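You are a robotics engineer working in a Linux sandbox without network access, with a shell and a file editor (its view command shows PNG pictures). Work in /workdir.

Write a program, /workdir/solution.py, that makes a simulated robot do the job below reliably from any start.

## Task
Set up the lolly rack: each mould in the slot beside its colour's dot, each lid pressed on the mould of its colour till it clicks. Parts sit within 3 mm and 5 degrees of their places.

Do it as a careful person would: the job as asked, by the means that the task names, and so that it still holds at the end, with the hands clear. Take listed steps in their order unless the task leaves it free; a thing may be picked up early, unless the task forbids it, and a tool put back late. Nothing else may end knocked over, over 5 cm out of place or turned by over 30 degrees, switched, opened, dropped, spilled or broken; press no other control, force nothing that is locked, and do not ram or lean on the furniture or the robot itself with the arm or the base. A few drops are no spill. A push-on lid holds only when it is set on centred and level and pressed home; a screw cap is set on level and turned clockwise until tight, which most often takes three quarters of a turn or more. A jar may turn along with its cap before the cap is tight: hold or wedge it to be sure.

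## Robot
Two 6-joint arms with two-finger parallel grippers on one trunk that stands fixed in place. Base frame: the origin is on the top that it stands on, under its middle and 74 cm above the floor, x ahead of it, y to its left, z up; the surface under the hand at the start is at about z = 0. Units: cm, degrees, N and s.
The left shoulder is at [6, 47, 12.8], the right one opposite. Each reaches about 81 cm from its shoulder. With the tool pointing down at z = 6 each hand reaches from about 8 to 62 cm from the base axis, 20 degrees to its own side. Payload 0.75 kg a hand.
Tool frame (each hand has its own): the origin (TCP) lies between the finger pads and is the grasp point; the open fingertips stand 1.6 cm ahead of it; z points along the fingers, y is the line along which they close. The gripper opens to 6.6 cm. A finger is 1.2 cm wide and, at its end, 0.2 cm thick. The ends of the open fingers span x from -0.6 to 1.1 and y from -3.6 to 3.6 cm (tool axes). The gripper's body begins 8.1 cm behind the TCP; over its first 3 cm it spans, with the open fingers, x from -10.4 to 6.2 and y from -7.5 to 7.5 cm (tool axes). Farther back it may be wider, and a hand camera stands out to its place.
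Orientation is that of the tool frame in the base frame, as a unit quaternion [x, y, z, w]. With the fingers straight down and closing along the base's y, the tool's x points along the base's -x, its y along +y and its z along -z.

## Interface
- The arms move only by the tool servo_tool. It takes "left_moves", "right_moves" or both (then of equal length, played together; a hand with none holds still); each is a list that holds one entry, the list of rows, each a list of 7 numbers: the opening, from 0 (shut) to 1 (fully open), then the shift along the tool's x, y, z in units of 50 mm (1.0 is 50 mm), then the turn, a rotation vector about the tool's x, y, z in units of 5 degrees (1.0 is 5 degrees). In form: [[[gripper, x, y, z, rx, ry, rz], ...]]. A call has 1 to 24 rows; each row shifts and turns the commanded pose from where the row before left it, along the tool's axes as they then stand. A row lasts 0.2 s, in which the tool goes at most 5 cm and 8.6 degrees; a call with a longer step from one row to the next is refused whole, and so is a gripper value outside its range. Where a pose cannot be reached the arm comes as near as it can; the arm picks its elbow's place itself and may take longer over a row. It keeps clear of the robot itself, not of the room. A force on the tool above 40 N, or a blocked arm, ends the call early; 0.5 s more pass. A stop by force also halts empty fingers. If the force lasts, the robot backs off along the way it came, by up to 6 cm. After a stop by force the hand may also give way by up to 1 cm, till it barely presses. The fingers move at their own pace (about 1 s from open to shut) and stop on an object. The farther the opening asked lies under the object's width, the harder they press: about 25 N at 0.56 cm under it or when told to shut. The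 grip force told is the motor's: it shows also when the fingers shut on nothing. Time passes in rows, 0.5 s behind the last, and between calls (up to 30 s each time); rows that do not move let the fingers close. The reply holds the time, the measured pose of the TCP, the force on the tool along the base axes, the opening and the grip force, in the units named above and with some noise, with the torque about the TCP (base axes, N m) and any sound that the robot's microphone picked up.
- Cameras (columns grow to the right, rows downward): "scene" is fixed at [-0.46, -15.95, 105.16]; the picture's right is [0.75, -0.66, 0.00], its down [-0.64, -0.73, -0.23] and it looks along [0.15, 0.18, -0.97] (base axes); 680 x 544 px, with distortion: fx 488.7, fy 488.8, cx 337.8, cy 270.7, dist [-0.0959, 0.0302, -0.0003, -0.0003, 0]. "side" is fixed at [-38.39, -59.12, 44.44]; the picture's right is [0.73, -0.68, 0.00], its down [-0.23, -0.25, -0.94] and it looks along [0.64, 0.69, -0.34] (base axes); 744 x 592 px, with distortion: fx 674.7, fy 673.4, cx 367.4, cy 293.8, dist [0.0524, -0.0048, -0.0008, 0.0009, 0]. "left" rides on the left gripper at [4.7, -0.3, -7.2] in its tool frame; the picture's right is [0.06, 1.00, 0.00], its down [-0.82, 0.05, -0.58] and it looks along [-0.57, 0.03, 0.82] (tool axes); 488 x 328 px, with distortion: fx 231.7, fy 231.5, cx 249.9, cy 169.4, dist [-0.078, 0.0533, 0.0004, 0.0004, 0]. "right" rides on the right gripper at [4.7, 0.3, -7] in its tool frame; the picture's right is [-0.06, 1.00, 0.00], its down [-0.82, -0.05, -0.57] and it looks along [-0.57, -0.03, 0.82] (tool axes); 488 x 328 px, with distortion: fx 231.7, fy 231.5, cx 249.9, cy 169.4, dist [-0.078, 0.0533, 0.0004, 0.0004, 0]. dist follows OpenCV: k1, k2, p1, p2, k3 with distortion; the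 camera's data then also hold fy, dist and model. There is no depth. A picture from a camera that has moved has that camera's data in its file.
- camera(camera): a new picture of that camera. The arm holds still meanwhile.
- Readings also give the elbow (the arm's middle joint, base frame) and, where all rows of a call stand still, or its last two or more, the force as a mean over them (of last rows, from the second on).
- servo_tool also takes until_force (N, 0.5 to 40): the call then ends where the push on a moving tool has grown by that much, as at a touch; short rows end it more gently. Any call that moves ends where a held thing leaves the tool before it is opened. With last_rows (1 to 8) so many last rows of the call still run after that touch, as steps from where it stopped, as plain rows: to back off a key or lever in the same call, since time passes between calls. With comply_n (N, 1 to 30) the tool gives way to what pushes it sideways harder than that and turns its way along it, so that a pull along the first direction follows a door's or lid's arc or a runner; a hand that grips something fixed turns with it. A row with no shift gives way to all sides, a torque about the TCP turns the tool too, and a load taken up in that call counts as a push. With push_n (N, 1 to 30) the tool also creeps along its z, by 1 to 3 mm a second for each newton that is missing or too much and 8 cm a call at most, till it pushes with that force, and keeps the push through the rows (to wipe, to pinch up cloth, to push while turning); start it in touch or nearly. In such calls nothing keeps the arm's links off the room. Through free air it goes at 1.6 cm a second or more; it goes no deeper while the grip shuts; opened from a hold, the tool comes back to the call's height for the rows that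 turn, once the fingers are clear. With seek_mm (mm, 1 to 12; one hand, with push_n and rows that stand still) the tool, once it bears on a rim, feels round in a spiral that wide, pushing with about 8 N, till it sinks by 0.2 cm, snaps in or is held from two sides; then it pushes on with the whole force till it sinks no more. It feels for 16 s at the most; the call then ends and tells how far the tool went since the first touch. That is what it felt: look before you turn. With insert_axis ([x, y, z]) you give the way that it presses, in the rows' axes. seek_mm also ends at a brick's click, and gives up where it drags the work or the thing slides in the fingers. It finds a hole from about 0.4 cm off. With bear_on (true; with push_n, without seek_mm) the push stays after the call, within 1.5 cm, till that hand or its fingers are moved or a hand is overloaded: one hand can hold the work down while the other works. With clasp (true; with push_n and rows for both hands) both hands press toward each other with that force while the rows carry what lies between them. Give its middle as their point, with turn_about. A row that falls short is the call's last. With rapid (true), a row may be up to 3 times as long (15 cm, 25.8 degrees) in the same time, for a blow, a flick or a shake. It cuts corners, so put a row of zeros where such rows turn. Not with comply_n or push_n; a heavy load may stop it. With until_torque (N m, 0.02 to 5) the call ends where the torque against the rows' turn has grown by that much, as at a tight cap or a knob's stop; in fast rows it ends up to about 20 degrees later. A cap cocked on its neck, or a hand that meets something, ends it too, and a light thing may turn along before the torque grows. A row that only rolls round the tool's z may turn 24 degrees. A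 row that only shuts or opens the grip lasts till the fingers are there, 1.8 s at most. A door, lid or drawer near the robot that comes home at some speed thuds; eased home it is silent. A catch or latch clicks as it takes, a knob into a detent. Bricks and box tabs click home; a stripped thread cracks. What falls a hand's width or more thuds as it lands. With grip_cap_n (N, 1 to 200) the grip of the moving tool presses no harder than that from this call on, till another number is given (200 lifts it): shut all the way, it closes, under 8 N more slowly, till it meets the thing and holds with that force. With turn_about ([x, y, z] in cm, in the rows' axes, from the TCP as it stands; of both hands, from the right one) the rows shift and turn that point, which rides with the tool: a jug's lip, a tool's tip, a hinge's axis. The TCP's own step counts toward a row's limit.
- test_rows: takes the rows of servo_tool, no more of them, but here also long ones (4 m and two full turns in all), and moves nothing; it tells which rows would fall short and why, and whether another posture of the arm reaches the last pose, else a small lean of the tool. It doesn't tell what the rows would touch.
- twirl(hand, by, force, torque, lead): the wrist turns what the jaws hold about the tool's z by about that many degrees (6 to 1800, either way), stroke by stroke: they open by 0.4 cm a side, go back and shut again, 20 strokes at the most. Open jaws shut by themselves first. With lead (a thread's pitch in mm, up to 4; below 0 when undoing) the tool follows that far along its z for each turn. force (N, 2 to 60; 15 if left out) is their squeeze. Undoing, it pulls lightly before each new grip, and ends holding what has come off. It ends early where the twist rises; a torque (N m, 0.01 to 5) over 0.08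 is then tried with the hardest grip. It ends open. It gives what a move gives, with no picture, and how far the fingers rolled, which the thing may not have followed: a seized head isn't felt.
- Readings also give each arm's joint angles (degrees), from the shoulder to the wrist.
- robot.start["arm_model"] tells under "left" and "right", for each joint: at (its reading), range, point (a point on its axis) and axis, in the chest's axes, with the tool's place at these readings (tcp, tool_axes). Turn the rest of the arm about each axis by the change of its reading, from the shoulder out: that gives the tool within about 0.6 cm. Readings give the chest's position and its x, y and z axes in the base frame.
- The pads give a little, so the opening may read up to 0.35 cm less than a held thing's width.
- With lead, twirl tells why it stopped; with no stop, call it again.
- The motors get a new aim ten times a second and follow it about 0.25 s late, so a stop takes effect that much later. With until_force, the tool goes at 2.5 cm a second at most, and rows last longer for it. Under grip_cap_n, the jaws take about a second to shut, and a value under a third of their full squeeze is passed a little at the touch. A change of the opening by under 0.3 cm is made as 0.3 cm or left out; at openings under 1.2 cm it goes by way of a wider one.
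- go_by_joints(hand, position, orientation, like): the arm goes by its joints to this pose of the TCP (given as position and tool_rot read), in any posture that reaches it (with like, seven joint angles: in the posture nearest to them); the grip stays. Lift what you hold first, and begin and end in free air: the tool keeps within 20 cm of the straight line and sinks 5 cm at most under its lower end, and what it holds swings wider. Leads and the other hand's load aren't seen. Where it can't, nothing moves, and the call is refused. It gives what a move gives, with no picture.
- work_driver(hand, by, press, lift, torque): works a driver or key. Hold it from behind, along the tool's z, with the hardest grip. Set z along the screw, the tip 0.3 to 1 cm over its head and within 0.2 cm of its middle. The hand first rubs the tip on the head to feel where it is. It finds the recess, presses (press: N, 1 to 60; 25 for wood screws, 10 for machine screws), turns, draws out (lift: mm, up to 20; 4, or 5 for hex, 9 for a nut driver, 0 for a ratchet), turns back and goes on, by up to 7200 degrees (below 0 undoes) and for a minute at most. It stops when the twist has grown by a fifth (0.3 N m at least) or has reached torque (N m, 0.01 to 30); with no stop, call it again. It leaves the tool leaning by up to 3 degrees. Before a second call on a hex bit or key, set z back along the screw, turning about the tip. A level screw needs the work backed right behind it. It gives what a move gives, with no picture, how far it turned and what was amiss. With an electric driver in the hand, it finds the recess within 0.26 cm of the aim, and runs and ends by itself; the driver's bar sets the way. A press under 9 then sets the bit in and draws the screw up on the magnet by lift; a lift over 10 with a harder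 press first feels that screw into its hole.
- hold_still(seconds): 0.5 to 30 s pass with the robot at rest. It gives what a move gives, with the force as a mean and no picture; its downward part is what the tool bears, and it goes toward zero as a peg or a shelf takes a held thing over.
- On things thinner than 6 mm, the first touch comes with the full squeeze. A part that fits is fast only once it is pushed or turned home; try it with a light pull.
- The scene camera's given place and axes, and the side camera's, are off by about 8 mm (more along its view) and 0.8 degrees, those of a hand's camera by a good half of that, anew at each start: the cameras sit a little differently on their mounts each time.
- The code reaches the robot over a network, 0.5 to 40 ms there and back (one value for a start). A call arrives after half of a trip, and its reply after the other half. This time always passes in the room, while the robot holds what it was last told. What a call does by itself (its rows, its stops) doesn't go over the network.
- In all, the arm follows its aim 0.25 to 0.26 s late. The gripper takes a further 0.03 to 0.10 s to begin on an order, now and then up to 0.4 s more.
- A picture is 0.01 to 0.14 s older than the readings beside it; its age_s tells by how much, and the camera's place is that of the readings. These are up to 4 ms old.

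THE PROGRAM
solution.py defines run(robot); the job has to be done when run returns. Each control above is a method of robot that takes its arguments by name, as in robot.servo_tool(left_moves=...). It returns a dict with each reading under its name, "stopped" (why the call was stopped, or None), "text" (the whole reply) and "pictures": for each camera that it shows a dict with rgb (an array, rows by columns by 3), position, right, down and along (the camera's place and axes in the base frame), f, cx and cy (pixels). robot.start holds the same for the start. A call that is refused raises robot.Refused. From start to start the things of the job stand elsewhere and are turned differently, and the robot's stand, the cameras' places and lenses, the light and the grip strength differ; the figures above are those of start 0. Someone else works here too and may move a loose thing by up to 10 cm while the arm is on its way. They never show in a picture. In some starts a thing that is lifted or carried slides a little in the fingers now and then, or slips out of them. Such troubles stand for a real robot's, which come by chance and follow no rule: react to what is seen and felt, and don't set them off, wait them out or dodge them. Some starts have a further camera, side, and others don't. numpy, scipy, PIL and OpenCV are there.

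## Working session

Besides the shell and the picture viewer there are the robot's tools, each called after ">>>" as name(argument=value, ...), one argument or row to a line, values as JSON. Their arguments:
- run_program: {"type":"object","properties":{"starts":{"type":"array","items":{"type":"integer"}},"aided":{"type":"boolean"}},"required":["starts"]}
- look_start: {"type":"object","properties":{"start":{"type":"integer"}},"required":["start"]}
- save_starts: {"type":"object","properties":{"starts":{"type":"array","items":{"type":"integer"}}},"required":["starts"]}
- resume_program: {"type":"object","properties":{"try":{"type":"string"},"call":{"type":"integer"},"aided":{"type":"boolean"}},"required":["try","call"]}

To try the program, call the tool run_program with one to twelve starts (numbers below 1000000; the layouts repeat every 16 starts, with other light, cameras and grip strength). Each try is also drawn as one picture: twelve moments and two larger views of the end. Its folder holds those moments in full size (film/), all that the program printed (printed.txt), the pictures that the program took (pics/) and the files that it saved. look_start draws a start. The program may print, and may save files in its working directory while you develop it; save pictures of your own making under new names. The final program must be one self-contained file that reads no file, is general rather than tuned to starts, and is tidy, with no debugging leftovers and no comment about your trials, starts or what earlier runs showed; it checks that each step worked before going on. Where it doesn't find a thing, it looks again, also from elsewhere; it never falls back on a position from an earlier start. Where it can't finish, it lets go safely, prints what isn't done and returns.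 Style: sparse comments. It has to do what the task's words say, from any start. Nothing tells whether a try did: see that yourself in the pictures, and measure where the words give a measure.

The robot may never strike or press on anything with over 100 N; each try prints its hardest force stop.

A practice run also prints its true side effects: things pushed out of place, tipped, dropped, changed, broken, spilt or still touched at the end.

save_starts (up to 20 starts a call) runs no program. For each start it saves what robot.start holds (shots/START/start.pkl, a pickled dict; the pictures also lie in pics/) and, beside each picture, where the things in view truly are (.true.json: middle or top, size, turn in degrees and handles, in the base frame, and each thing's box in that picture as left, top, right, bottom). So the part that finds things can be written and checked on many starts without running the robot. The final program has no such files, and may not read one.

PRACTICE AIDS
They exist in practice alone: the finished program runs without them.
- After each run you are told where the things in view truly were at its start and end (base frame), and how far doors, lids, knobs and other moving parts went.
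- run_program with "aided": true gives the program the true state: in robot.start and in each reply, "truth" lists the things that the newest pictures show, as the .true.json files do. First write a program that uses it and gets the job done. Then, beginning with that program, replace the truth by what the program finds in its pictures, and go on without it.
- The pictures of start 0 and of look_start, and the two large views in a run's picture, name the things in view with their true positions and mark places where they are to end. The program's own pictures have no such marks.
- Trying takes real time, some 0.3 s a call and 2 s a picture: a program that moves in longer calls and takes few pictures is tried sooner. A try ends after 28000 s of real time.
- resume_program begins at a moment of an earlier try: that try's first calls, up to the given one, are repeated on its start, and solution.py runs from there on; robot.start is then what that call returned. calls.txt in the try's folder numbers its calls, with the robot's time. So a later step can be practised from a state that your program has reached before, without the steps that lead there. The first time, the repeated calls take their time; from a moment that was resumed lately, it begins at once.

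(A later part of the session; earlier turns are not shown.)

```bash
cd /workdir; cat src/plan.py; cat dev/harness.py dev/replay.py dev/dv.py
```

```text
from world import *

LEVERS = np.radians([55, 60, 45, 20, 28, 12])  # about how far the hand goes for a degree of each joint
HOVER = {MOULD: MOULD_HEIGHT - COLLAR + 1.4, LID: STICK_END + 1.2}
HANDOVER, SET_DOWN = 3.0, 3.2


class Planner:
    """Finds free paths, places to look from, and the grasps and changes of grasp that bring a part home."""

    def __init__(self, world):
        self.world = world
        self.random = np.random.default_rng(1)
        air = pose(Rotation.random(5000, 2).as_matrix(), self.random.uniform((16, -24, 17), (42, 24, 30), (5000, 3)))
        spots = np.array([flat(*v) for v in self.random.uniform((12, -36, 0), (46, 36, 360), (2500, 3))])
        flips = np.tile([np.eye(4), HALF_TURN], (len(spots) // 2, 1, 1))
        self.places = {(shape, in_air): air if in_air else spots @ RESTS[shape][0][0] @ flips
                       for shape in (MOULD, LID) for in_air in (0, 1)}
        self.tables = {}

    def route(self, arm, goal, margin, without=()):
        """Postures that lead to the goal and keep the margin, but near an end that has less; or None."""
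        world, kin = self.world, arm.kin
        free = world.gauge(arm, world.hand_boxes(arm), world.boxes(without, [world.arms[OTHER[arm.hand]]]), margin + 0.5)
        ends = np.array([arm.q, goal])
        tools, spare, room = kin.forward(ends), free(ends), min(3, kin.room(ends).min() - 0.5)

        def fine(qs):
            far, turned = gap(kin.forward(qs)[:, None], tools)
            needed = np.minimum(margin, (spare - 0.2 + 0.3 * np.maximum(far + turned / 6 - 4, 0)).min(1))
            return (free(qs) >= needed) & (kin.room(qs) > room)

        middle = line(*tools, 2)[0]
        near = [backed(T, d) for T in tools for d in (4, 9)] + [shifted(T, d * Z) for T in (*tools, middle) for d in (3, 6, 10, 16)]
        scattered = ends[0] + self.random.uniform(-0.1, 1.1, (150, 6)) * (ends[1] - ends[0]) \
            + self.random.normal(0, 1, (150, 6)) * (14, 14, 16, 20, 20, 20) - (0, 10, 0, 0, 0, 0)
        nodes = np.clip(np.vstack([kin.joints(np.array(near)), scattered]), kin.limits[:, 0] + 7, kin.limits[:, 1] - 7)
        nodes = np.vstack([ends, nodes[fine(nodes)][:70]])
        length = np.abs(nodes[:, None] - nodes) @ LEVERS
        heap, paths = [(0.0, 0.0, 0, ())], {}
        for _ in range(300):
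            while heap and heap[0][2] in paths:
                heapq.heappop(heap)
            if not heap:
                break
            _, cost, node, before = heapq.heappop(heap)
            if before and not fine(np.linspace(nodes[before[-1]], nodes[node], 2 + int(length[before[-1], node] / 2))).all():
                continue
            paths[node] = before + (node,)
            if node == 1:
                return [nodes[i] for i in paths[1][1:]]
            for after, step in enumerate(length[node] + 8):
                heapq.heappush(heap, (cost + step + 1.3 * length[after, 1], cost + step, after, paths[node]))
        return None

    def sights(self, arm, target, distance, axes, margin, angle=21.0):
        """Of tool poses with these axes, those from which the camera sees the target clearly, and their strains."""
        spot = self.world.calibration.mount(arm.hand)[:3, 3] + distance * turn(Y, -angle)[:, 2]
        poses = pose(axes, target - axes @ spot)
        strain = arm.kin.strain(poses)
        around = self.world.boxes(arms=[self.world.arms[OTHER[arm.hand]]])
        ok = np.isfinite(strain)
        if ok.any():
            ok[ok] = self.world.gauge(arm, gripper(WIDEST), around, margin + 0.5)(arm.kin.joints(poses[ok])) >= margin
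        return poses[ok], strain[ok]

    def vantage(self, arm, part, distance, like, margin):
        """A tool pose, turned little from the given one, for a look at a thing."""
        turns = unit(self.random.normal(size=(160, 3))) * np.radians(np.linspace(0, 75, 160))[:, None]
        poses, strain = self.sights(arm, part.middle, distance, Rotation.from_rotvec(turns).as_matrix() @ like[:3, :3], margin)
        if not len(poses):
            return None
        eyes = (poses @ self.world.calibration.mount(arm.hand))[:, :3, 3]
        around, points = self.world.boxes([part], [self.world.arms[OTHER[arm.hand]]]), apply(part.T, part.shape.points[::5])
        blocked = np.array([hidden(eye, points, around).mean() for eye in eyes])
        return poses[np.argmin(gap(poses, like)[1] / 8 + strain + 8 * blocked)]

    def effort(self, arm, poses):
        """The strain of going straight through tool poses that lie along the first axis."""
        jump = np.abs(np.diff(arm.kin.joints(poses), axis=0)).max((0, -1))
        return np.where(jump < 45, arm.kin.strain(poses).mean(0) + ramp(poses[0, ..., 2, 2], -0.6, 0.4) ** 2 * 2, np.inf)

    def squeeze(self, arm, hand, poses, around, least=0.12):
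        """A cost for tight places along tool poses, infinite for too tight ones."""
        spare = self.world.gauge(arm, hand, around, 1.5)(arm.kin.joints(poses)).min()
        return 2.5 * ramp(spare, 1.2, 0) ** 2 if spare > least else math.inf

    def lift_needed(self, part):
        fixtures = [t for t in (self.world.rack, self.world.holder) if t.T is not None]
        tops = [t.T[2, 3] for t in fixtures if clearance(part.boxes, t.boxes) < (0.5 if part.T[2, 2] > 0.8 else -0.5)]
        return max([2.5] + [top + 1 - apply(part.T, part.shape.vertices)[:, 2].min() for top in tops])

    def pick_cost(self, arm, part, grasp, around, lift):
        """The cost of picking a part up, and by how much to lean the grasp about a lying stick for that."""
        options = [(math.inf, 0)]
        for roll in (0, -13, 13, -25, 25) if part.shape is LID and not grasp.head and abs(part.T[2, 2]) < 0.6 else (0,):
            way = part.T @ flat(0, 0, roll) @ grasp.way_in
            if way[0, 2, 2] > -0.4 or min(options)[0] < abs(roll) / 12:
                continue
            up = np.array([shifted(way[0], d * lift * Z) for d in (0.5, 1)])
            cost = self.effort(arm, np.vstack([way[::-1], up])) + 0.8 * (between(way[0, :3, 2], -Z) / 45) ** 2
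            if cost < math.inf:
                cost += self.squeeze(arm, gripper(grasp.opening), way, around)
            if cost < math.inf:
                options.append((cost + abs(roll) / 12 + 0.3 * self.squeeze(arm, gripper(grasp.width), up, around), roll))
        return min(options)

    def fit_cost(self, arm, part, grasp):
        """The cost of bringing a part home from this grasp, and whether to give it a half turn for that."""
        tilt = between(grasp.T[:3, 2], -Z)
        if not grasp.head or tilt > 50:
            return math.inf, False
        options = []
        for flipped in (False, True):
            T = self.world.seat(part.colour) @ (HALF_TURN if flipped else np.eye(4)) @ grasp.T
            way = np.array([shifted(T, d * Z) for d in (0.6 if part.shape is MOULD else 0.1, 4, HOVER[part.shape] + 0.5)])
            cost = self.effort(arm, way) + (tilt / 18) ** 2 + 0.3 * (grasp.across and part.shape is LID)
            if cost < math.inf:
                cost += self.squeeze(arm, gripper(grasp.opening), way, self.world.boxes([part, self.world.twin(part)]))
            options.append((cost, flipped))
        return min(options)

    def spare_places(self, arm):
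        """Tool poses in which the held part can be left on a free patch of the table, the gentlest first."""
        world, hand = self.world, self.world.hand_boxes(arm)
        T = np.array([pointing((x, y, 0), *angles) for x, y, *angles in
                      self.random.uniform((12, -48, -180, -55, -55), (46, 48, 180, 55, 55), (3000, 5))])
        T[:, 2, 3] = 0.15 - bottom(placed(T, hand))
        part = T @ arm.grip
        fall = np.min([between(part[:, 2, :3], sign * rest[2, :3]) for rest, _, _ in RESTS[arm.part.shape] for sign in (1, -1)], 0) / 8 \
            if arm.part.shape is MOULD else part[:, 2, 3]
        cost = self.effort(arm, np.array([T, shifted(T, 8 * Z)])) + fall
        T = T[np.argsort(cost)[:min(200, np.isfinite(cost).sum())]]
        return T[world.gauge(arm, hand, world.boxes(arms=[world.arms[OTHER[arm.hand]]])[1:], 6)(arm.kin.joints(T)) > 5]

    def holds(self, shape):
        return [(arm, grasp) for arm in self.world.arms.values() for grasp in GRASPS[shape]]

    def reach(self, arm, shape, grasp, in_air):
        """The effort of taking or leaving a part with this grasp at each of the places for a change of grasp."""
        T = self.places[shape, in_air] @ grasp.T
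        cost = T[:, 2, 3] / 30 if in_air else np.where(T[:, 2, 2] < -0.6, 2 + 2 * T[:, 2, 2], np.inf)
        if not in_air and clearance(placed(T[:2], gripper(grasp.opening)), TABLE).max() < 0.15:
            cost += np.inf
        ok = np.isfinite(cost) & (norm(T[:, :3, 3] - arm.kin.hand * T[:, :3, 2] - arm.kin.shoulder) < arm.kin.upper + arm.kin.fore)
        cost[~ok] = np.inf
        cost[ok] += self.effort(arm, np.array([T[ok], backed(T[ok], 9) if in_air else shifted(T[ok], 9 * Z)]))
        return cost

    def changes(self, shape):
        """For changes of grasp by way of the table and from hand to hand: each hold's efforts at the places,
        and the least cost between any two holds where nothing is in the way."""
        if shape not in self.tables:
            holds, grasps = self.holds(shape), GRASPS[shape]
            efforts = [np.array([self.reach(arm, shape, g, in_air) for arm, g in holds], np.float32) for in_air in (False, True)]
            least = np.array([[(E[:, row < np.inf] + row[row < np.inf]).min(1, initial=np.inf) for row in E] for E in efforts])
            apart = np.zeros((len(grasps), len(grasps)), bool)
            for i, g in enumerate(grasps):
                others = [j for j, h in enumerate(grasps) if h.head != g.head]
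                apart[i, others] = clearance(np.array([grasps[j].sweep for j in others]), g.sweep[0], 1.2).min(1) > 1.0
            least[1][np.kron(1 - np.eye(2), apart & apart.T) == 0] = np.inf
            self.tables[shape] = efforts, least
        return self.tables[shape]

    def change(self, part, first, second, in_air):
        """The cost and the part's pose for a change from one hold to another, with all that stands about."""
        world, shape = self.world, part.shape
        (giver, held), (taker, grasp) = (self.holds(shape)[i] for i in (first, second))
        costs = self.changes(shape)[0][in_air][[first, second]].sum(0)
        order = np.argsort(costs)[:80]
        order = order[np.isfinite(costs[order])]
        places, around = self.places[shape, in_air][order], world.boxes([part])
        ok = clearance(placed(places, shape.boxes), around[1:], 6) >= 5
        for arm, g in ((giver, held), (taker, grasp)):
            if ok.any():
                T = places[ok] @ g.T
                q = arm.kin.joints(np.array([T, backed(T, 9 if in_air else 4)]))
                ok[ok] = (world.gauge(arm, gripper(g.opening), around[0 if in_air else 1:])(q).min(0) >= 3) \
                    & (clearance(placed(T, gripper(g.opening)), TABLE) > 0.15)
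        for i in np.flatnonzero(ok)[:5]:
            giving = world.arm_boxes(giver, giver.kin.joints(places[i] @ held.T), gripper(held.opening))
            taking = taker.kin.joints(np.array([backed(places[i] @ grasp.T, d) for d in (0, 9)]))
            if not in_air or world.gauge(taker, gripper(grasp.opening), giving)(taking).min() > 0.9:
                return costs[order[i]], places[i]
        return math.inf, None

    def plan(self, part, taker=None):
        """The cheapest steps that bring the part home, each as (kind, arm, grasp, detail); or None."""
        holds = self.holds(part.shape)
        fits = [self.fit_cost(arm, part, g) for arm, g in holds]
        if part.arm:
            picks = [(0 if hold == (part.arm, part.arm.grasp) else math.inf, 0) for hold in holds]
        else:
            around, lift = self.world.boxes([part]), self.lift_needed(part)
            picks = [self.pick_cost(arm, part, g, around, lift) if taker in (None, arm) else (math.inf, 0) for arm, g in holds]
        first, last = (np.array([cost for cost, _ in options]) for options in (picks, fits))
        fees = np.array([SET_DOWN + 4 * (part.shape is LID), HANDOVER])
        costs, places = self.changes(part.shape)[1] + fees[:, None, None], {}
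        for _ in range(400):
            edges, to_go = costs.min(0), last
            for _ in range(4):
                to_go = np.minimum(last, (edges + to_go).min(1))
            i = int(np.argmin(first + to_go))
            if first[i] + to_go[i] == math.inf:
                break
            steps = [] if part.arm else [("pick", *holds[i], picks[i][1])]
            while last[i] > to_go[i]:
                j = int(np.argmin(edges[i] + to_go))
                key = int(np.argmin(costs[:, i, j])), i, j
                if key not in places:
                    cost, places[key] = self.change(part, i, j, key[0])
                    costs[key] = cost + fees[key[0]]
                    break
                steps.append((("set down", "hand over")[key[0]], *holds[j], places[key]))
                i = j
            else:
                return steps + [("fit", *holds[i], fits[i][1])]
        return None
"""Development wrapper: logs the steps and saves overlays."""
import sys,time,pickle,os,functools,traceback
sys.path[:0]=['/workdir/src','/workdir/dev']
import job,find,vision
from job import *
from dv import draw,true_pose,named
np.set_printoptions(suppress=True,linewidth=200,precision=2)
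S={'calls':0,'job':None,'view':None,'marks':[],'n':0}
TR={}
def tru(p):
    c,t=TR.get(str(p),(-1,None))[:2]
    return 'true %s yaw %s tilt %s'%(t['centre'],t['yaw'],t['tilt']) if c==S['calls'] else ''
def P(*a): print('[%d %.0fs]'%(S['calls'],S['job'].world.link.reply.get('clock',0)),*a,flush=True)
def deg(d): return np.r_[d[:3],np.degrees(d[3:])]
def flush():
    v=S['view']
    if v is not None and S['marks']:
        k=2 if v.name!='scene' else 1
        im=cv2.resize(np.clip(v.rgb*1.15,0,255).astype(np.uint8),None,fx=k,fy=k,interpolation=cv2.INTER_CUBIC)
        for uv,shown in S['marks']:
            for p,s in zip(uv,shown):
                if abs(p).max()<2000: cv2.circle(im,tuple(((p+.5)*k-.5).round().astype(int)),k-1,(255,0,255) if s else (0,255,255),-1)
        os.makedirs('ov',exist_ok=True); cv2.imwrite('ov/%03d_%s.jpg'%(v.call,v.name),im[...,::-1],[1,88])
    S['marks']=[]
def mark(v,shape,T):
    if v is not S['view']: return
    pts,uv,n=rack_lines(v,T) if shape is RACK else along_loop(v,apply(T,PAGE),5) if shape is LEAFLET else outline(v,shape.at(T),3)
    S['marks'].append((uv,v.shows(pts)))
def wrap(cls,name,after=None,before=None):
    f=getattr(cls,name)
    @functools.wraps(f)
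    def g(self,*a,**k):
        c=before(self,*a,**k) if before else None
        r=f(self,*a,**k)
        if after: after(self,r,c,*a,**k)
        return r
    setattr(cls,name,g)
def gname(g): return '%s%s%d'%('H' if g.head else 'T','x' if g.across else 'y',g.pitch)
def after_call(s,r,c,name,**k):
    for t in r.get('truth') or []:
        o=TR.get(t['name']); th=named(S['job'].world).get(t['name'])
        if o and th and not th.arm and norm(np.subtract(o[1]['centre'],t['centre']))>0.45 and o[2]==th.home and not o[3]: P('   !!MOVED',t['name'],o[1]['centre'],'at',o[0],'->',t['centre'],t['yaw'],t['tilt'])
        TR[t['name']]=(S['calls'],t,th and th.home,th and bool(th.arm))
    if r.get('stopped'): P('   STOPPED',r['stopped'])
    for l in r['text'].splitlines():
        if l.startswith('heard'): P('   ',l)
def before_call(s,name,**k): S['calls']+=1
wrap(Link,'call',after_call,before_call)
def state():
    W=S['job'].world
    return dict(x=W.calibration.x.copy(),P=W.calibration.P.copy(),dots=W.dots,reply={k:v for k,v in W.link.reply.items() if k!='truth'},
        things=[(None if t.T is None else t.T.copy(),t.home,t.arm and t.arm.hand) for t in (W.rack,W.holder,W.leaflet,*W.parts)],
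        grips={h:a.grip for h,a in W.arms.items()})
def after_look(s,v,c,name):
    flush(); S['view']=v; v.call=S['calls']
    if name!='scene':
        W=s.world; d=deg(offset(W.arms[name].T@W.calibration.mount(name),v.T))
        pass
    os.makedirs('st',exist_ok=True); pickle.dump(state(),open('st/%03d.pkl'%v.call,'wb'))
wrap(Finder,'look',after_look)
LF={}
_init=Fit.__init__
def finit(self,*a,**k): _init(self,*a,**k); LF['f']=self
Fit.__init__=finit
def after_rack(s,r,c,v):
    f=LF['f']; mark(v,RACK,s.world.rack.T if r else f.T)
    P('   rack',v.name,r,'share %.2f n %d'%(f.share,f.matched),'moved',deg(offset(c,f.T)))
wrap(Finder,'see_rack',after_rack,lambda s,v:s.world.calibration.expect(v)[0])
def after_fix(s,r,c,v,t,w): mark(v,t.shape,t.T); (v.name!='scene' or not r) and P('  ',t.shape.name,r,'share %.2f'%LF['f'].share,deg(offset(c,t.T)))
wrap(Finder,'see_fixture',after_fix,lambda s,v,t,w:t.T.copy())
def after_follow(s,r,c,v,p,*a,**k):
    if sys._getframe(2).f_code.co_name in('take','check_home','refresh_around'):
        mark(v,p.shape,r[1]); P('   see',p,'q %.2f'%r[0],deg(offset(c,r[1])),tru(p) if sys._getframe(2).f_code.co_name=='check_home' else '')
wrap(Finder,'follow',after_follow,lambda s,v,p,*a,**k:p.T.copy())
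def after_loc(s,r,c,v,p):
    if p.T is not None: mark(v,p.shape,p.T)
    P('   locate',p,'q %.2f'%r,p.T is not None and (p.middle,round(between(p.T[:3,2],Z))),c is not None and p.T is not None and round(p.shape.apart(c,p.T),2),tru(p))
wrap(Finder,'locate',after_loc,lambda s,v,p:p.T)
def after_held(s,r,c,v,a):
    mark(v,a.part.shape,a.T@a.grip); P('   held',a.part,'q %.2f'%r,'w %.2f'%a.width,'change',deg(offset(c,a.grip)),'vs',gname(a.grasp),deg(offset(inv(a.grasp.T),a.grip)),tru(a.part))
wrap(Finder,'see_held',after_held,lambda s,v,a:a.grip.copy())
def after_survey(s,v,c):
    W=s.world; v.blockers=TABLE
    for t in W.things():
        if t is not W.rack: mark(v,t.shape,t.T)
    P('survey',' '.join('%s%s:%s'%(p.colour[0],p.shape.name[0],'?' if p.T is None else '%.0f,%.0f/%d'%(*p.middle[:2],between(p.T[:3,2],Z))) for p in W.parts if not p.home),[t.shape.name for t in (W.rack,W.holder,W.leaflet) if t.T is None] or '')
wrap(Finder,'survey',after_survey)
def after_plan(s,r,c,p,t=None): P('plan',p,r and ' > '.join('%s %s %s%s'%(k,a.hand[0].upper(),gname(g),' roll%d'%d if k=='pick' and d else '') if k!='fit' else 'fit' for k,a,g,d in r))
wrap(Planner,'plan',after_plan)
wrap(Arm,'set_jaws',lambda s,r,c,o: o==0 and P('   shut %.2f'%r))
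def after_lean(s,r,c,T,pt,n): P('   lean',n,'F',s.force,'off',deg(offset(T,s.T)),'h %.2f'%((s.T@s.grip)[2,3]-S['job'].world.seat(s.part.colour)[2,3]))
wrap(Arm,'lean',after_lean)
def after_straight(s,r,c,T,*a,**k):
    if sys._getframe(2).f_code.co_name in('lower','leave'): P('   down z %.1f'%T[2,3],'F',s.force,'off',deg(offset(T,s.T)))
wrap(Arm,'straight',after_straight)
def after_settle(s,r,c,T,within,point=np.zeros(3),**k):
    if S['calls']>c[0]: P('   settle',S['calls']-c[0],'calls',c[1],'->',deg(offset(T@pose(p=point),s.T@pose(p=point))))
wrap(Arm,'settle',after_settle,lambda s,T,within,point=np.zeros(3),**k:(S['calls'],offset(T@pose(p=point),s.T@pose(p=point))[:3]))
def run(robot):
    pickle.dump({k:v for k,v in robot.start.items()},open('start.pkl','wb'))
    t=time.time(); S['job']=J=Job(robot)
    try: J.run()
    finally:
        flush(); P('END real %.0fs cpu %.0fs'%(time.time()-t,time.process_time()),'setbacks',sum(p.setbacks for p in J.world.parts))
from dv import *
from job import *
import glob,os
def load(run,call,s="*"):
    d=glob.glob('/workdir/runs/%03d_start%s'%(run,s))[0]
    st=pickle.load(open(d+'/start.pkl','rb')); J=Job(Fake(st)); W=J.world
    s=pickle.load(open(d+'/st/%03d.pkl'%call,'rb'))
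    W.calibration.x,W.calibration.P,W.dots=s["x"],s["P"],s["dots"]; W.link.note(s["reply"])
    for t,(T,home,hand) in zip((W.rack,W.holder,W.leaflet,*W.parts),s['things']):
        t.T,t.home=T,home
        if hand: W.arms[hand].hold(t,s['grips'][hand])
    k=sorted(int(x[:-4]) for x in os.listdir(d+'/st')).index(call)
    f=sorted((x for x in glob.glob(d+'/pics/*.png') if '/000_' not in x),key=lambda x:int(x.split('/')[-1].split('_')[0]))[k]; name=f.split('_')[-1][:-4]
    data=json.load(open(f[:-4]+'.json')); data['rgb']=cv2.imread(f)[...,::-1]
    data=data.get('camera',data) if isinstance(data.get('camera'),dict) else data
    v=View(name,data); v.T=W.calibration.camera(v)
    if name in HANDS: W.link.tools[name]=v.given@inv(W.calibration.mounts[name])
    return J,W,v
import re
def lines(run,s,pat):
    return [(int(m[1]),l.rstrip()) for l in open('/workdir/runs/%03d_start%s/printed.txt'%(run,s)) if (m:=re.match(r'\[(\d+) ',l)) and re.search(pat,l)]
import sys,pickle,json,time; sys.path[:0]=['/workdir/src','/workdir/dev']
from plan import *
from truth import truth,start
np.set_printoptions(suppress=True,linewidth=220,precision=2)
def true_pose(t):
    c=np.array(t['centre'],float); n=t['name']
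    if n=='lolly rack': return flat(c[0],c[1],t['yaw'],8.2)
    if n=='lid holder': return flat(c[0],c[1],t['yaw']+90,6.8)
    if n=='leaflet': return flat(c[0],c[1],t['yaw']+90)@pose(p=(-9.65,0,0))
    R=turn(Z,t['yaw'])@turn(X,t['tilt']); sh=MOULD if 'mould' in n else LID
    return pose(R,c-R@sh.middle)
def named(W):
    d={'lolly rack':W.rack,'lid holder':W.holder,'leaflet':W.leaflet}; d.update({str(p):p for p in W.parts}); return d
def layout(s):
    T={}
    for k in [s%16+16*i for i in range(8)]:
        for n,t in truth(k).items(): T.setdefault(n,t)
    return T
class Fake:
    def __init__(s,st): s.start=st
def true_world(s):
    W=World(Fake(start(s)))
    for n,t in layout(s).items():
        if n in named(W): named(W)[n].T=true_pose(t)
    W.dots=dict(blue=(1,1),green=(-1,1),red=(-1,-1),yellow=(1,-1)); return W
def draw(v,items,k=2):
    im=cv2.resize(np.clip(v.rgb*1.3,0,255).astype(np.uint8),None,fx=k,fy=k,interpolation=cv2.INTER_CUBIC)
    for parts in items:
        pts,uv,n=parts if isinstance(parts,tuple) else outline(v,parts,3)
        for p,s in zip(uv,v.shows(pts)):
            if abs(p).max()<2000: cv2.circle(im,tuple(((p+.5)*k-.5).round().astype(int)),0 if k<2 else 1,(255,0,255) if s else (0,255,255),-1)
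    return im
def sheet(ims,cols,f='dev/a.png'):
    h=max(i.shape[0] for i in ims);w=max(i.shape[1] for i in ims); W=np.zeros((h*((len(ims)+cols-1)//cols),w*cols,3),np.uint8)
    for i,im in enumerate(ims): W[i//cols*h:i//cols*h+im.shape[0],i%cols*w:i%cols*w+im.shape[1]]=im
    cv2.imwrite(f,W[...,::-1])
def show(steps):
    if steps is None: return 'NONE'
    return ' > '.join('%s %s %s%s%d'%(k,a.hand[0].upper(),'H' if g.head else 'T','x' if g.across else 'y',g.pitch) if k!='fit' else 'fit' for k,a,g,d in steps)
```

```bash
cd /workdir; cat src/find.py
```

```text
from plan import *


def probes(loop, spacing, depth):
    """Pairs of points along a flat closed line, so deep inside and outside of it."""
    normal = unit(np.cross(loop[1] - loop[0], loop[2] - loop[1]))
    pairs = []
    for a, b in zip(loop, np.roll(loop, -1, 0)):
        count, inward = max(1, round(norm(b - a) / spacing)), depth * np.cross(normal, unit(b - a))
        pairs += [(p + inward, p - inward) for p in a + np.outer(np.arange(0.5, count) / count, b - a)]
    return np.array(pairs)


def sweep(view, image, pairs, cap, centre, half, step, yaws):
    """The place and heading at which the image best falls from the first to the second point of all pairs."""
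    pad = math.ceil(norm(pairs[..., :2]).max() / step) + 1
    xs, ys = (c + step * np.arange(-round(h / step) - pad, round(h / step) + pad + 1) for c, h in zip(centre, half))
    heights, maps = np.round(pairs[..., 2], 1), {}
    for z in np.unique(heights):
        pts = np.stack(np.meshgrid(xs, ys, z, indexing="ij"), -1)[:, :, 0]
        uv = view.project(pts)
        maps[z] = np.where(view.within(uv) & (view.local(pts)[..., 2] > 1), sample(image, uv), np.nan)
    rows, columns, best = len(xs) - 2 * pad, len(ys) - 2 * pad, (-math.inf, None)
    for yaw in yaws:
        score = np.zeros((rows, columns), np.float32)
        for cells, zs in zip(np.rint(pairs @ turn(Z, yaw).T / step).astype(int) + pad, heights):
            high, low = (maps[z][i:i + rows, j:j + columns] for (i, j, _), z in zip(cells, zs))
            score += cv2.patchNaNs(np.clip(high - low, -cap / 2, cap), 0)
        i, j = np.unravel_index(np.argmax(score), score.shape)
        if score[i, j] > best[0]:
            best = score[i, j], flat(xs[i + pad], ys[j + pad], yaw)
    return best[1], best[0] / (cap * len(pairs))


SLOTS = [ring(*SLOT_HALF, RACK_TOP) + (sx * SLOT[0], sy * SLOT[1], 0) for sx, sy in QUADRANTS]
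SPOTS = [ring(DOT_RADIUS, DOT_RADIUS, RACK_TOP) + (sx * DOT[0], sy * DOT[1], 0) for sx, sy in QUADRANTS]
PROBES = {RACK: np.vstack([probes(ring(10.5, 6.5, RACK_TOP), 2.6, 0.5)] + [probes(loop, 2.4, 0.5)[:, ::-1] for loop in SLOTS]
                          + [probes(loop, 2, 0.55)[:, ::-1] for loop in SPOTS]),
          HOLDER: np.vstack([probes(ring(11.8, 4, z), 2.2, 0.8) for z in (0, HOLDER_TOP)]),
          LEAFLET: probes(PAGE, 4, 0.9)}
WORK_AREA = (30, 0), (28, 62)
SEEN = 0.55


class Finder:
    """Finds the things in pictures and keeps the world up to date."""

    def __init__(self, world):
        self.world = world

    def look(self, name):
        link, calibration = self.world.link, self.world.calibration
        view = View(name, link.call("camera", camera=name)["pictures"][name])
        view.T = calibration.camera(view)
        if name in HANDS:
            link.tools[name] = view.given @ inv(calibration.mounts[name])
        return view

    def screen(self, view, *things):
        """Tells the view what may hide these things."""
        view.blockers = np.delete(self.world.boxes(things, self.world.arms.values()), np.s_[1:1 + len(TRUNK)], 0)

    def search_fixture(self, view, thing):
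        """Searches the table for the rack, the holder or the leaflet."""
        if thing.shape is LEAFLET:
            T, score = sweep(view, view.white, PROBES[LEAFLET], 0.5, (52, 0), (20, 40), 1.0, range(-36, 37, 3))
        elif thing.shape is RACK:
            T, score = sweep(view, view.white, PROBES[RACK], 0.35, (27, 0), (22, 36), 0.5, range(0, 180, 4))
        else:
            T, score = sweep(view, view.tint("wood"), PROBES[HOLDER], 1.0, *WORK_AREA, 0.8, range(0, 180, 6))
        T = shifted(T, -thing.shape.vertices[:, 2].min() * Z)
        self.screen(view, thing, *(p for p in self.world.parts if p.home))
        fit = Fit([view], thing.shape, thing.colour, T, spread((1, 1, 0.05), (0.1, 0.1, 4)), reaches(view, T, 1.0))
        return fit.T if score > 0.17 and fit.share > 0.3 else None

    def see_fixture(self, view, thing, within):
        """Corrects the place of the holder or the leaflet; tells whether it is about where it was."""
        self.screen(view, thing)
        fit = Fit([view], thing.shape, thing.colour, thing.T, spread((within, within, 0.1), (0.3, 0.3, 2 * within)),
                  reaches(view, pose(p=thing.middle), 2 * within))
        if fit.share > 0.45 and fit.matched > 15:
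            thing.T = fit.T
        return thing.T is fit.T

    def see_rack(self, view):
        """Fits the rack where it is expected and calibrates by it; tells whether that worked."""
        world, calibration = self.world, self.world.calibration
        T, _, doubt = calibration.expect(view)
        world.rack.T, doubt = T, doubt + spread(0.2, 0.4)
        self.screen(view, world.rack)
        within = math.sqrt(doubt.diagonal()[:3].max())
        world.rack.T = slid(view, RACK, None, T, 3 * within + 0.5)
        self.screen(view, world.rack)
        fit = Fit([view], RACK, None, world.rack.T, doubt, reaches(view, T, 0.4 + 0.3 * within), T)
        if fit.share < 0.55 or fit.matched < 25 or not calibration.see_rack(view, fit):
            world.rack.T = calibration.rack()
            return False
        seen, view.T = inv(view.T) @ fit.T, calibration.camera(view)
        world.rack.T = view.T @ seen
        return True

    def find_rack(self, view):
        """Looks for the rack where it was, and failing that everywhere."""
        world = self.world
        if world.rack.T is not None and self.see_rack(view):
            return True
        T = self.search_fixture(view, world.rack)
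        if T is None:
            return False
        if world.rack.T is not None and gap(T, world.rack.T)[1] > 90:
            T = T @ HALF_TURN
        world.dots = self.read_dots(view, T) or world.dots
        world.calibration.set_rack(T, 3.0)
        return self.see_rack(view)

    def read_dots(self, view, T):
        """Which colour lies in which quadrant of the rack at T, if the picture leaves no doubt."""
        pts = [apply(T, ring(0.3, 0.3, 0) + (sx * DOT[0], sy * DOT[1], 0)) for sx, sy in QUADRANTS]
        seen = np.array([[sample(view.tint(c), view.project(p), 0).mean() for p in pts] for c in COLOURS])
        scores = sorted((seen[range(4), order].sum(), order) for order in itertools.permutations(range(4)))
        if scores[-1][0] - scores[-2][0] > 0.6:
            return {c: QUADRANTS[k] for c, k in zip(COLOURS, scores[-1][1])}
        return None

    def blobs(self, view, part):
        """Labels the patches of the part's colour, less its dot, a twin of known place and its sheen on the fingers."""
        world, twin = self.world, self.world.twin(part)
        mask = view.tint(part.colour) > 0.5
        if world.dots and world.rack.T is not None:
            sx, sy = world.dots[part.colour]
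            mask &= ~view.mask([apply(world.rack.T, ring(1.2, 1.2, 0, 1.2) + (sx * DOT[0], sy * DOT[1], 0))])
        if twin.T is not None:
            mask &= ~view.mask(twin.shape.at(twin.T), 2)
        if view.name in HANDS:
            arm = world.arms[view.name]
            mask &= ~view.mask([corners(B) for B in placed(arm.T, gripper(arm.width)[:2 * len(FINGER)])], 2)
        joined = cv2.dilate(cv2.morphologyEx(mask.astype(np.uint8), cv2.MORPH_OPEN, np.ones((2, 2))), np.ones((5, 5)))
        return cv2.connectedComponents(joined)[1] * mask

    def quality(self, view, part, fit, labels):
        """From 0 to 1, how well the fitted part explains the picture."""
        pts = apply(fit.T, part.shape.points)
        shown = view.shows(pts) & ((part.shape.points[:, 2] > -COLLAR) | (not view.glare))
        if shown.mean() < 0.12 or fit.matched < 6:
            return 0.0
        covered = sample(view.tint(part.colour, True), view.project(pts[shown])).mean()
        own = view.mask(part.shape.at(fit.T), 2)
        patches = np.isin(labels, np.setdiff1d(labels[view.mask(part.shape.at(fit.T))], 0))
        explained = ((patches & own).sum() + 10) / (patches.sum() + 10)
        return float(covered * explained ** 2 * fit.share ** 0.5 * (0.7 + 0.3 * shown.mean()))

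    def plausible(self, shape, T, support):
        """Whether a part could rest there."""
        for fixture in (self.world.rack, self.world.holder, self.world.leaflet):
            if fixture.T is None:
                if fixture.shape is support:
                    return False
            elif fixture.shape is support:
                if (np.abs(apply(inv(fixture.T), T[:3, 3]))[:2] > fixture.shape.boxes[0, 3, :2] + (support is HOLDER) * 2.5 - 1).any():
                    return False
            elif clearance(placed(T, shape.boxes), fixture.boxes) < -1.5:
                return False
        return (np.abs(T[:2, 3] - WORK_AREA[0]) < np.add(WORK_AREA[1], 10)).all()

    def guesses(self, view, shape, patch):
        """Resting poses whose silhouettes best overlap a patch, the best first."""
        centre = np.argwhere(patch).mean(0)[::-1]
        zoom = min(1.0, 4.5 / view.scale(view.on_plane(centre, 4)))
        side, slack = 90, 12
        target = cv2.warpAffine(cv2.blur(patch.astype(np.float32), (round(1 / zoom),) * 2),
                                np.c_[zoom * np.eye(2), side / 2 + slack - zoom * centre], (side + 2 * slack,) * 2)
        found = []
        for rest, support, likelihood in RESTS[shape]:
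            height, options = apply(rest, shape.middle)[2], []
            for yaw in range(0, 180 if abs(rest[2, 2]) > 0.9 else 360, 15):
                T = flat(0, 0, yaw) @ rest
                T = shifted(T, view.on_plane(centre, height) - apply(T, shape.middle))
                model = fill(np.zeros((side, side), np.float32), [(view.project(p) - centre) * zoom + side / 2 for p in shape.at(T)])
                _, overlap, _, at = cv2.minMaxLoc(cv2.matchTemplate(target, model, cv2.TM_CCORR))
                T = shifted(T, view.on_plane(centre + np.subtract(at, slack) / zoom, height) - view.on_plane(centre, height))
                options.append((likelihood * overlap / (model.sum() + target.sum() - overlap + 1e-6), yaw, T, support, likelihood))
            options.sort(key=lambda option: -option[0])
            unlike = [o for o in options if abs((o[1] - options[0][1] + 180) % 360 - 180) > 40]
            found += [o for o in (options[0], unlike[0]) if self.plausible(shape, o[2], o[3])]
        return [o[2:] for o in sorted(found, key=lambda option: -option[0]) if o[0] > 0.2]

    def candidates(self, view, part, near=None):
        """For each patch of its colour, the best fit of the part and its quality."""
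        self.screen(view, part)
        labels, leaflet, found = self.blobs(view, part), self.world.leaflet, []
        page = view.mask([] if leaflet.T is None else [apply(leaflet.T, PAGE)])
        for label in np.argsort(-np.bincount(labels.ravel()))[:40]:
            patch = labels == label
            if not label or not patch.any():
                continue
            place = view.on_plane(np.argwhere(patch).mean(0)[::-1], 4)
            if not 1.5 < patch.sum() / view.scale(place) ** 2 < 130 or page[patch].mean() > (0.85 if near is None else 0.98) \
                    or (near is not None and norm(place - near) > 18):
                continue
            options = []
            for T, support, likelihood in self.guesses(view, part.shape, patch)[:4]:
                fit = Fit([view], part.shape, part.colour, T, spread((1, 1, 0.25), (3, 3, 12)), reaches(view, T, 0.8))
                if self.plausible(part.shape, fit.T, support):
                    options.append((likelihood * self.quality(view, part, fit, labels), label, fit.T))
            found += sorted(options, key=lambda option: -option[0])[:1]
        return sorted(found, key=lambda option: -option[0])

    def follow(self, view, part, prior, within, starts=None):
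        """The quality and the pose of the best fit of a part that has moved by so many cm at most."""
        self.screen(view, part)
        labels, options = self.blobs(view, part), []
        for T in starts or [part.T]:
            T = slid(view, part.shape, part.colour, T, within) if within else T
            fit = Fit([view], part.shape, part.colour, T, prior, reaches(view, T, 0.25 if part.arm else 0.5), part.T)
            options.append((self.quality(view, part, fit, labels), fit.T))
        return max(options, key=lambda option: option[0])

    def locate(self, view, part):
        """Finds a loose part in a close picture, also if it has been moved; gives the quality."""
        options = [(quality, T) for quality, _, T in self.candidates(view, part, None if part.T is None else part.middle)]
        if part.T is not None:
            options.append(self.follow(view, part, spread((1, 1, 0.25), (3, 3, 8)), 2.5))
        quality, T = max(options, key=lambda option: option[0], default=(0, None))
        if quality > 0.3:
            kept, part.T = part.T, T
            freer = self.follow(view, part, spread((1, 1, 0.6), 12), 0)
            quality, T = freer if freer[0] > quality + 0.06 else (quality, T)
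            part.T = T if quality > SEEN else kept
        return quality

    def refresh_around(self, view, part):
        """Corrects the places of the part's neighbours."""
        world = self.world
        for thing in world.things():
            if thing is part or thing.arm or thing.home or clearance(thing.boxes, part.boxes, 12) >= 12:
                continue
            if thing in (world.holder, world.leaflet):
                self.see_fixture(view, thing, 0.5)
            elif thing is world.rack:
                self.see_rack(view)
            else:
                quality, T = self.follow(view, thing, spread((0.7, 0.7, 0.2), (2, 2, 5)), 1.5)
                thing.T = T if quality > SEEN else thing.T

    def see_held(self, view, arm):
        """Measures how the part sits in the fingers, where it can only slide and pivot between the pads."""
        part, tool, pad = arm.part, arm.T, PAD * X + 0.5 * Z
        closing = arm.grip[:3, 0 if arm.grasp.across else 1]
        square = pose(rot(np.cross(closing, Y) * np.sign(closing[1])), pad) @ shifted(arm.grip, -pad)
        square[1, 3], play, last = 0, 4 if part.shape is LID and not arm.grasp.head else 1.2, arm.grip
        axes = tool[:3, :3], tool[:3, :3] @ (square[:3, 3] - pad)
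        arm.grip = square
        quality, T = self.follow(view, part, spread((0.3, 0.15, 0.3), (play, 4, play), *axes), 0, [tool @ last])
        if quality < 0.78:
            starts = [tool @ pose(turn(Y, angle), pad + slide * Z) @ shifted(square, -pad)
                      for angle in (0, -6, 6, -13, 13, -25, 25, -42, 42, -65, 65, -90, 90) for slide in (0, 0.7)]
            loose = self.follow(view, part, spread((1.0, 0.15, 1.0), (play, 40, play), *axes), 1.0, starts)
            quality, T = loose if loose[0] > quality + 0.03 else (quality, T)
        arm.hold(part, inv(tool) @ T if quality > 0.4 else last)
        return quality

    def covers(self, view, part):
        """How much of what should be seen of a part has its colour; 1 if too little of it can be seen to tell."""
        self.screen(view, part)
        pts = apply(part.T, part.shape.points)
        pts = pts[view.shows(pts) & (pts[:, 2] > RACK_TOP)]
        return sample(view.tint(part.colour, True), view.project(pts)).mean() if len(pts) > 5 else 1.0

    def survey(self):
        """Brings all places up to date from the scene camera."""
        world, view = self.world, self.look("scene")
        if self.find_rack(view):
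            for part in world.parts:
                part.home = part.home and self.covers(view, part) > 0.25
        for thing in (world.leaflet, world.holder):
            if thing.T is None or not self.see_fixture(view, thing, 0.5):
                T = self.search_fixture(view, thing)
                thing.T = thing.T if T is None else T
        for colour in COLOURS:
            self.survey_colour(view, [p for p in (world.moulds[colour], world.lids[colour]) if not p.arm and not p.home])
        return view

    def survey_colour(self, view, parts):
        """Shares the patches of one colour out between its loose parts."""
        before = {part: part.T for part in parts}
        for part in parts:
            part.T = None
        while parts:
            options = [(quality, T, part) for part in parts for quality, _, T in self.candidates(view, part)]
            for part in parts:
                if before[part] is not None:
                    part.T = before[part]
                    quality, T = self.follow(view, part, spread((0.7, 0.7, 0.1), (1, 1, 3)), 1.5)
                    options.append((quality + 0.15 * (quality > 0.2), T, part))
                    part.T = None
            quality, T, part = max(options, key=lambda option: option[0], default=(0, None, None))
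            if quality < 0.25:
                break
            part.T = T
            parts.remove(part)
```

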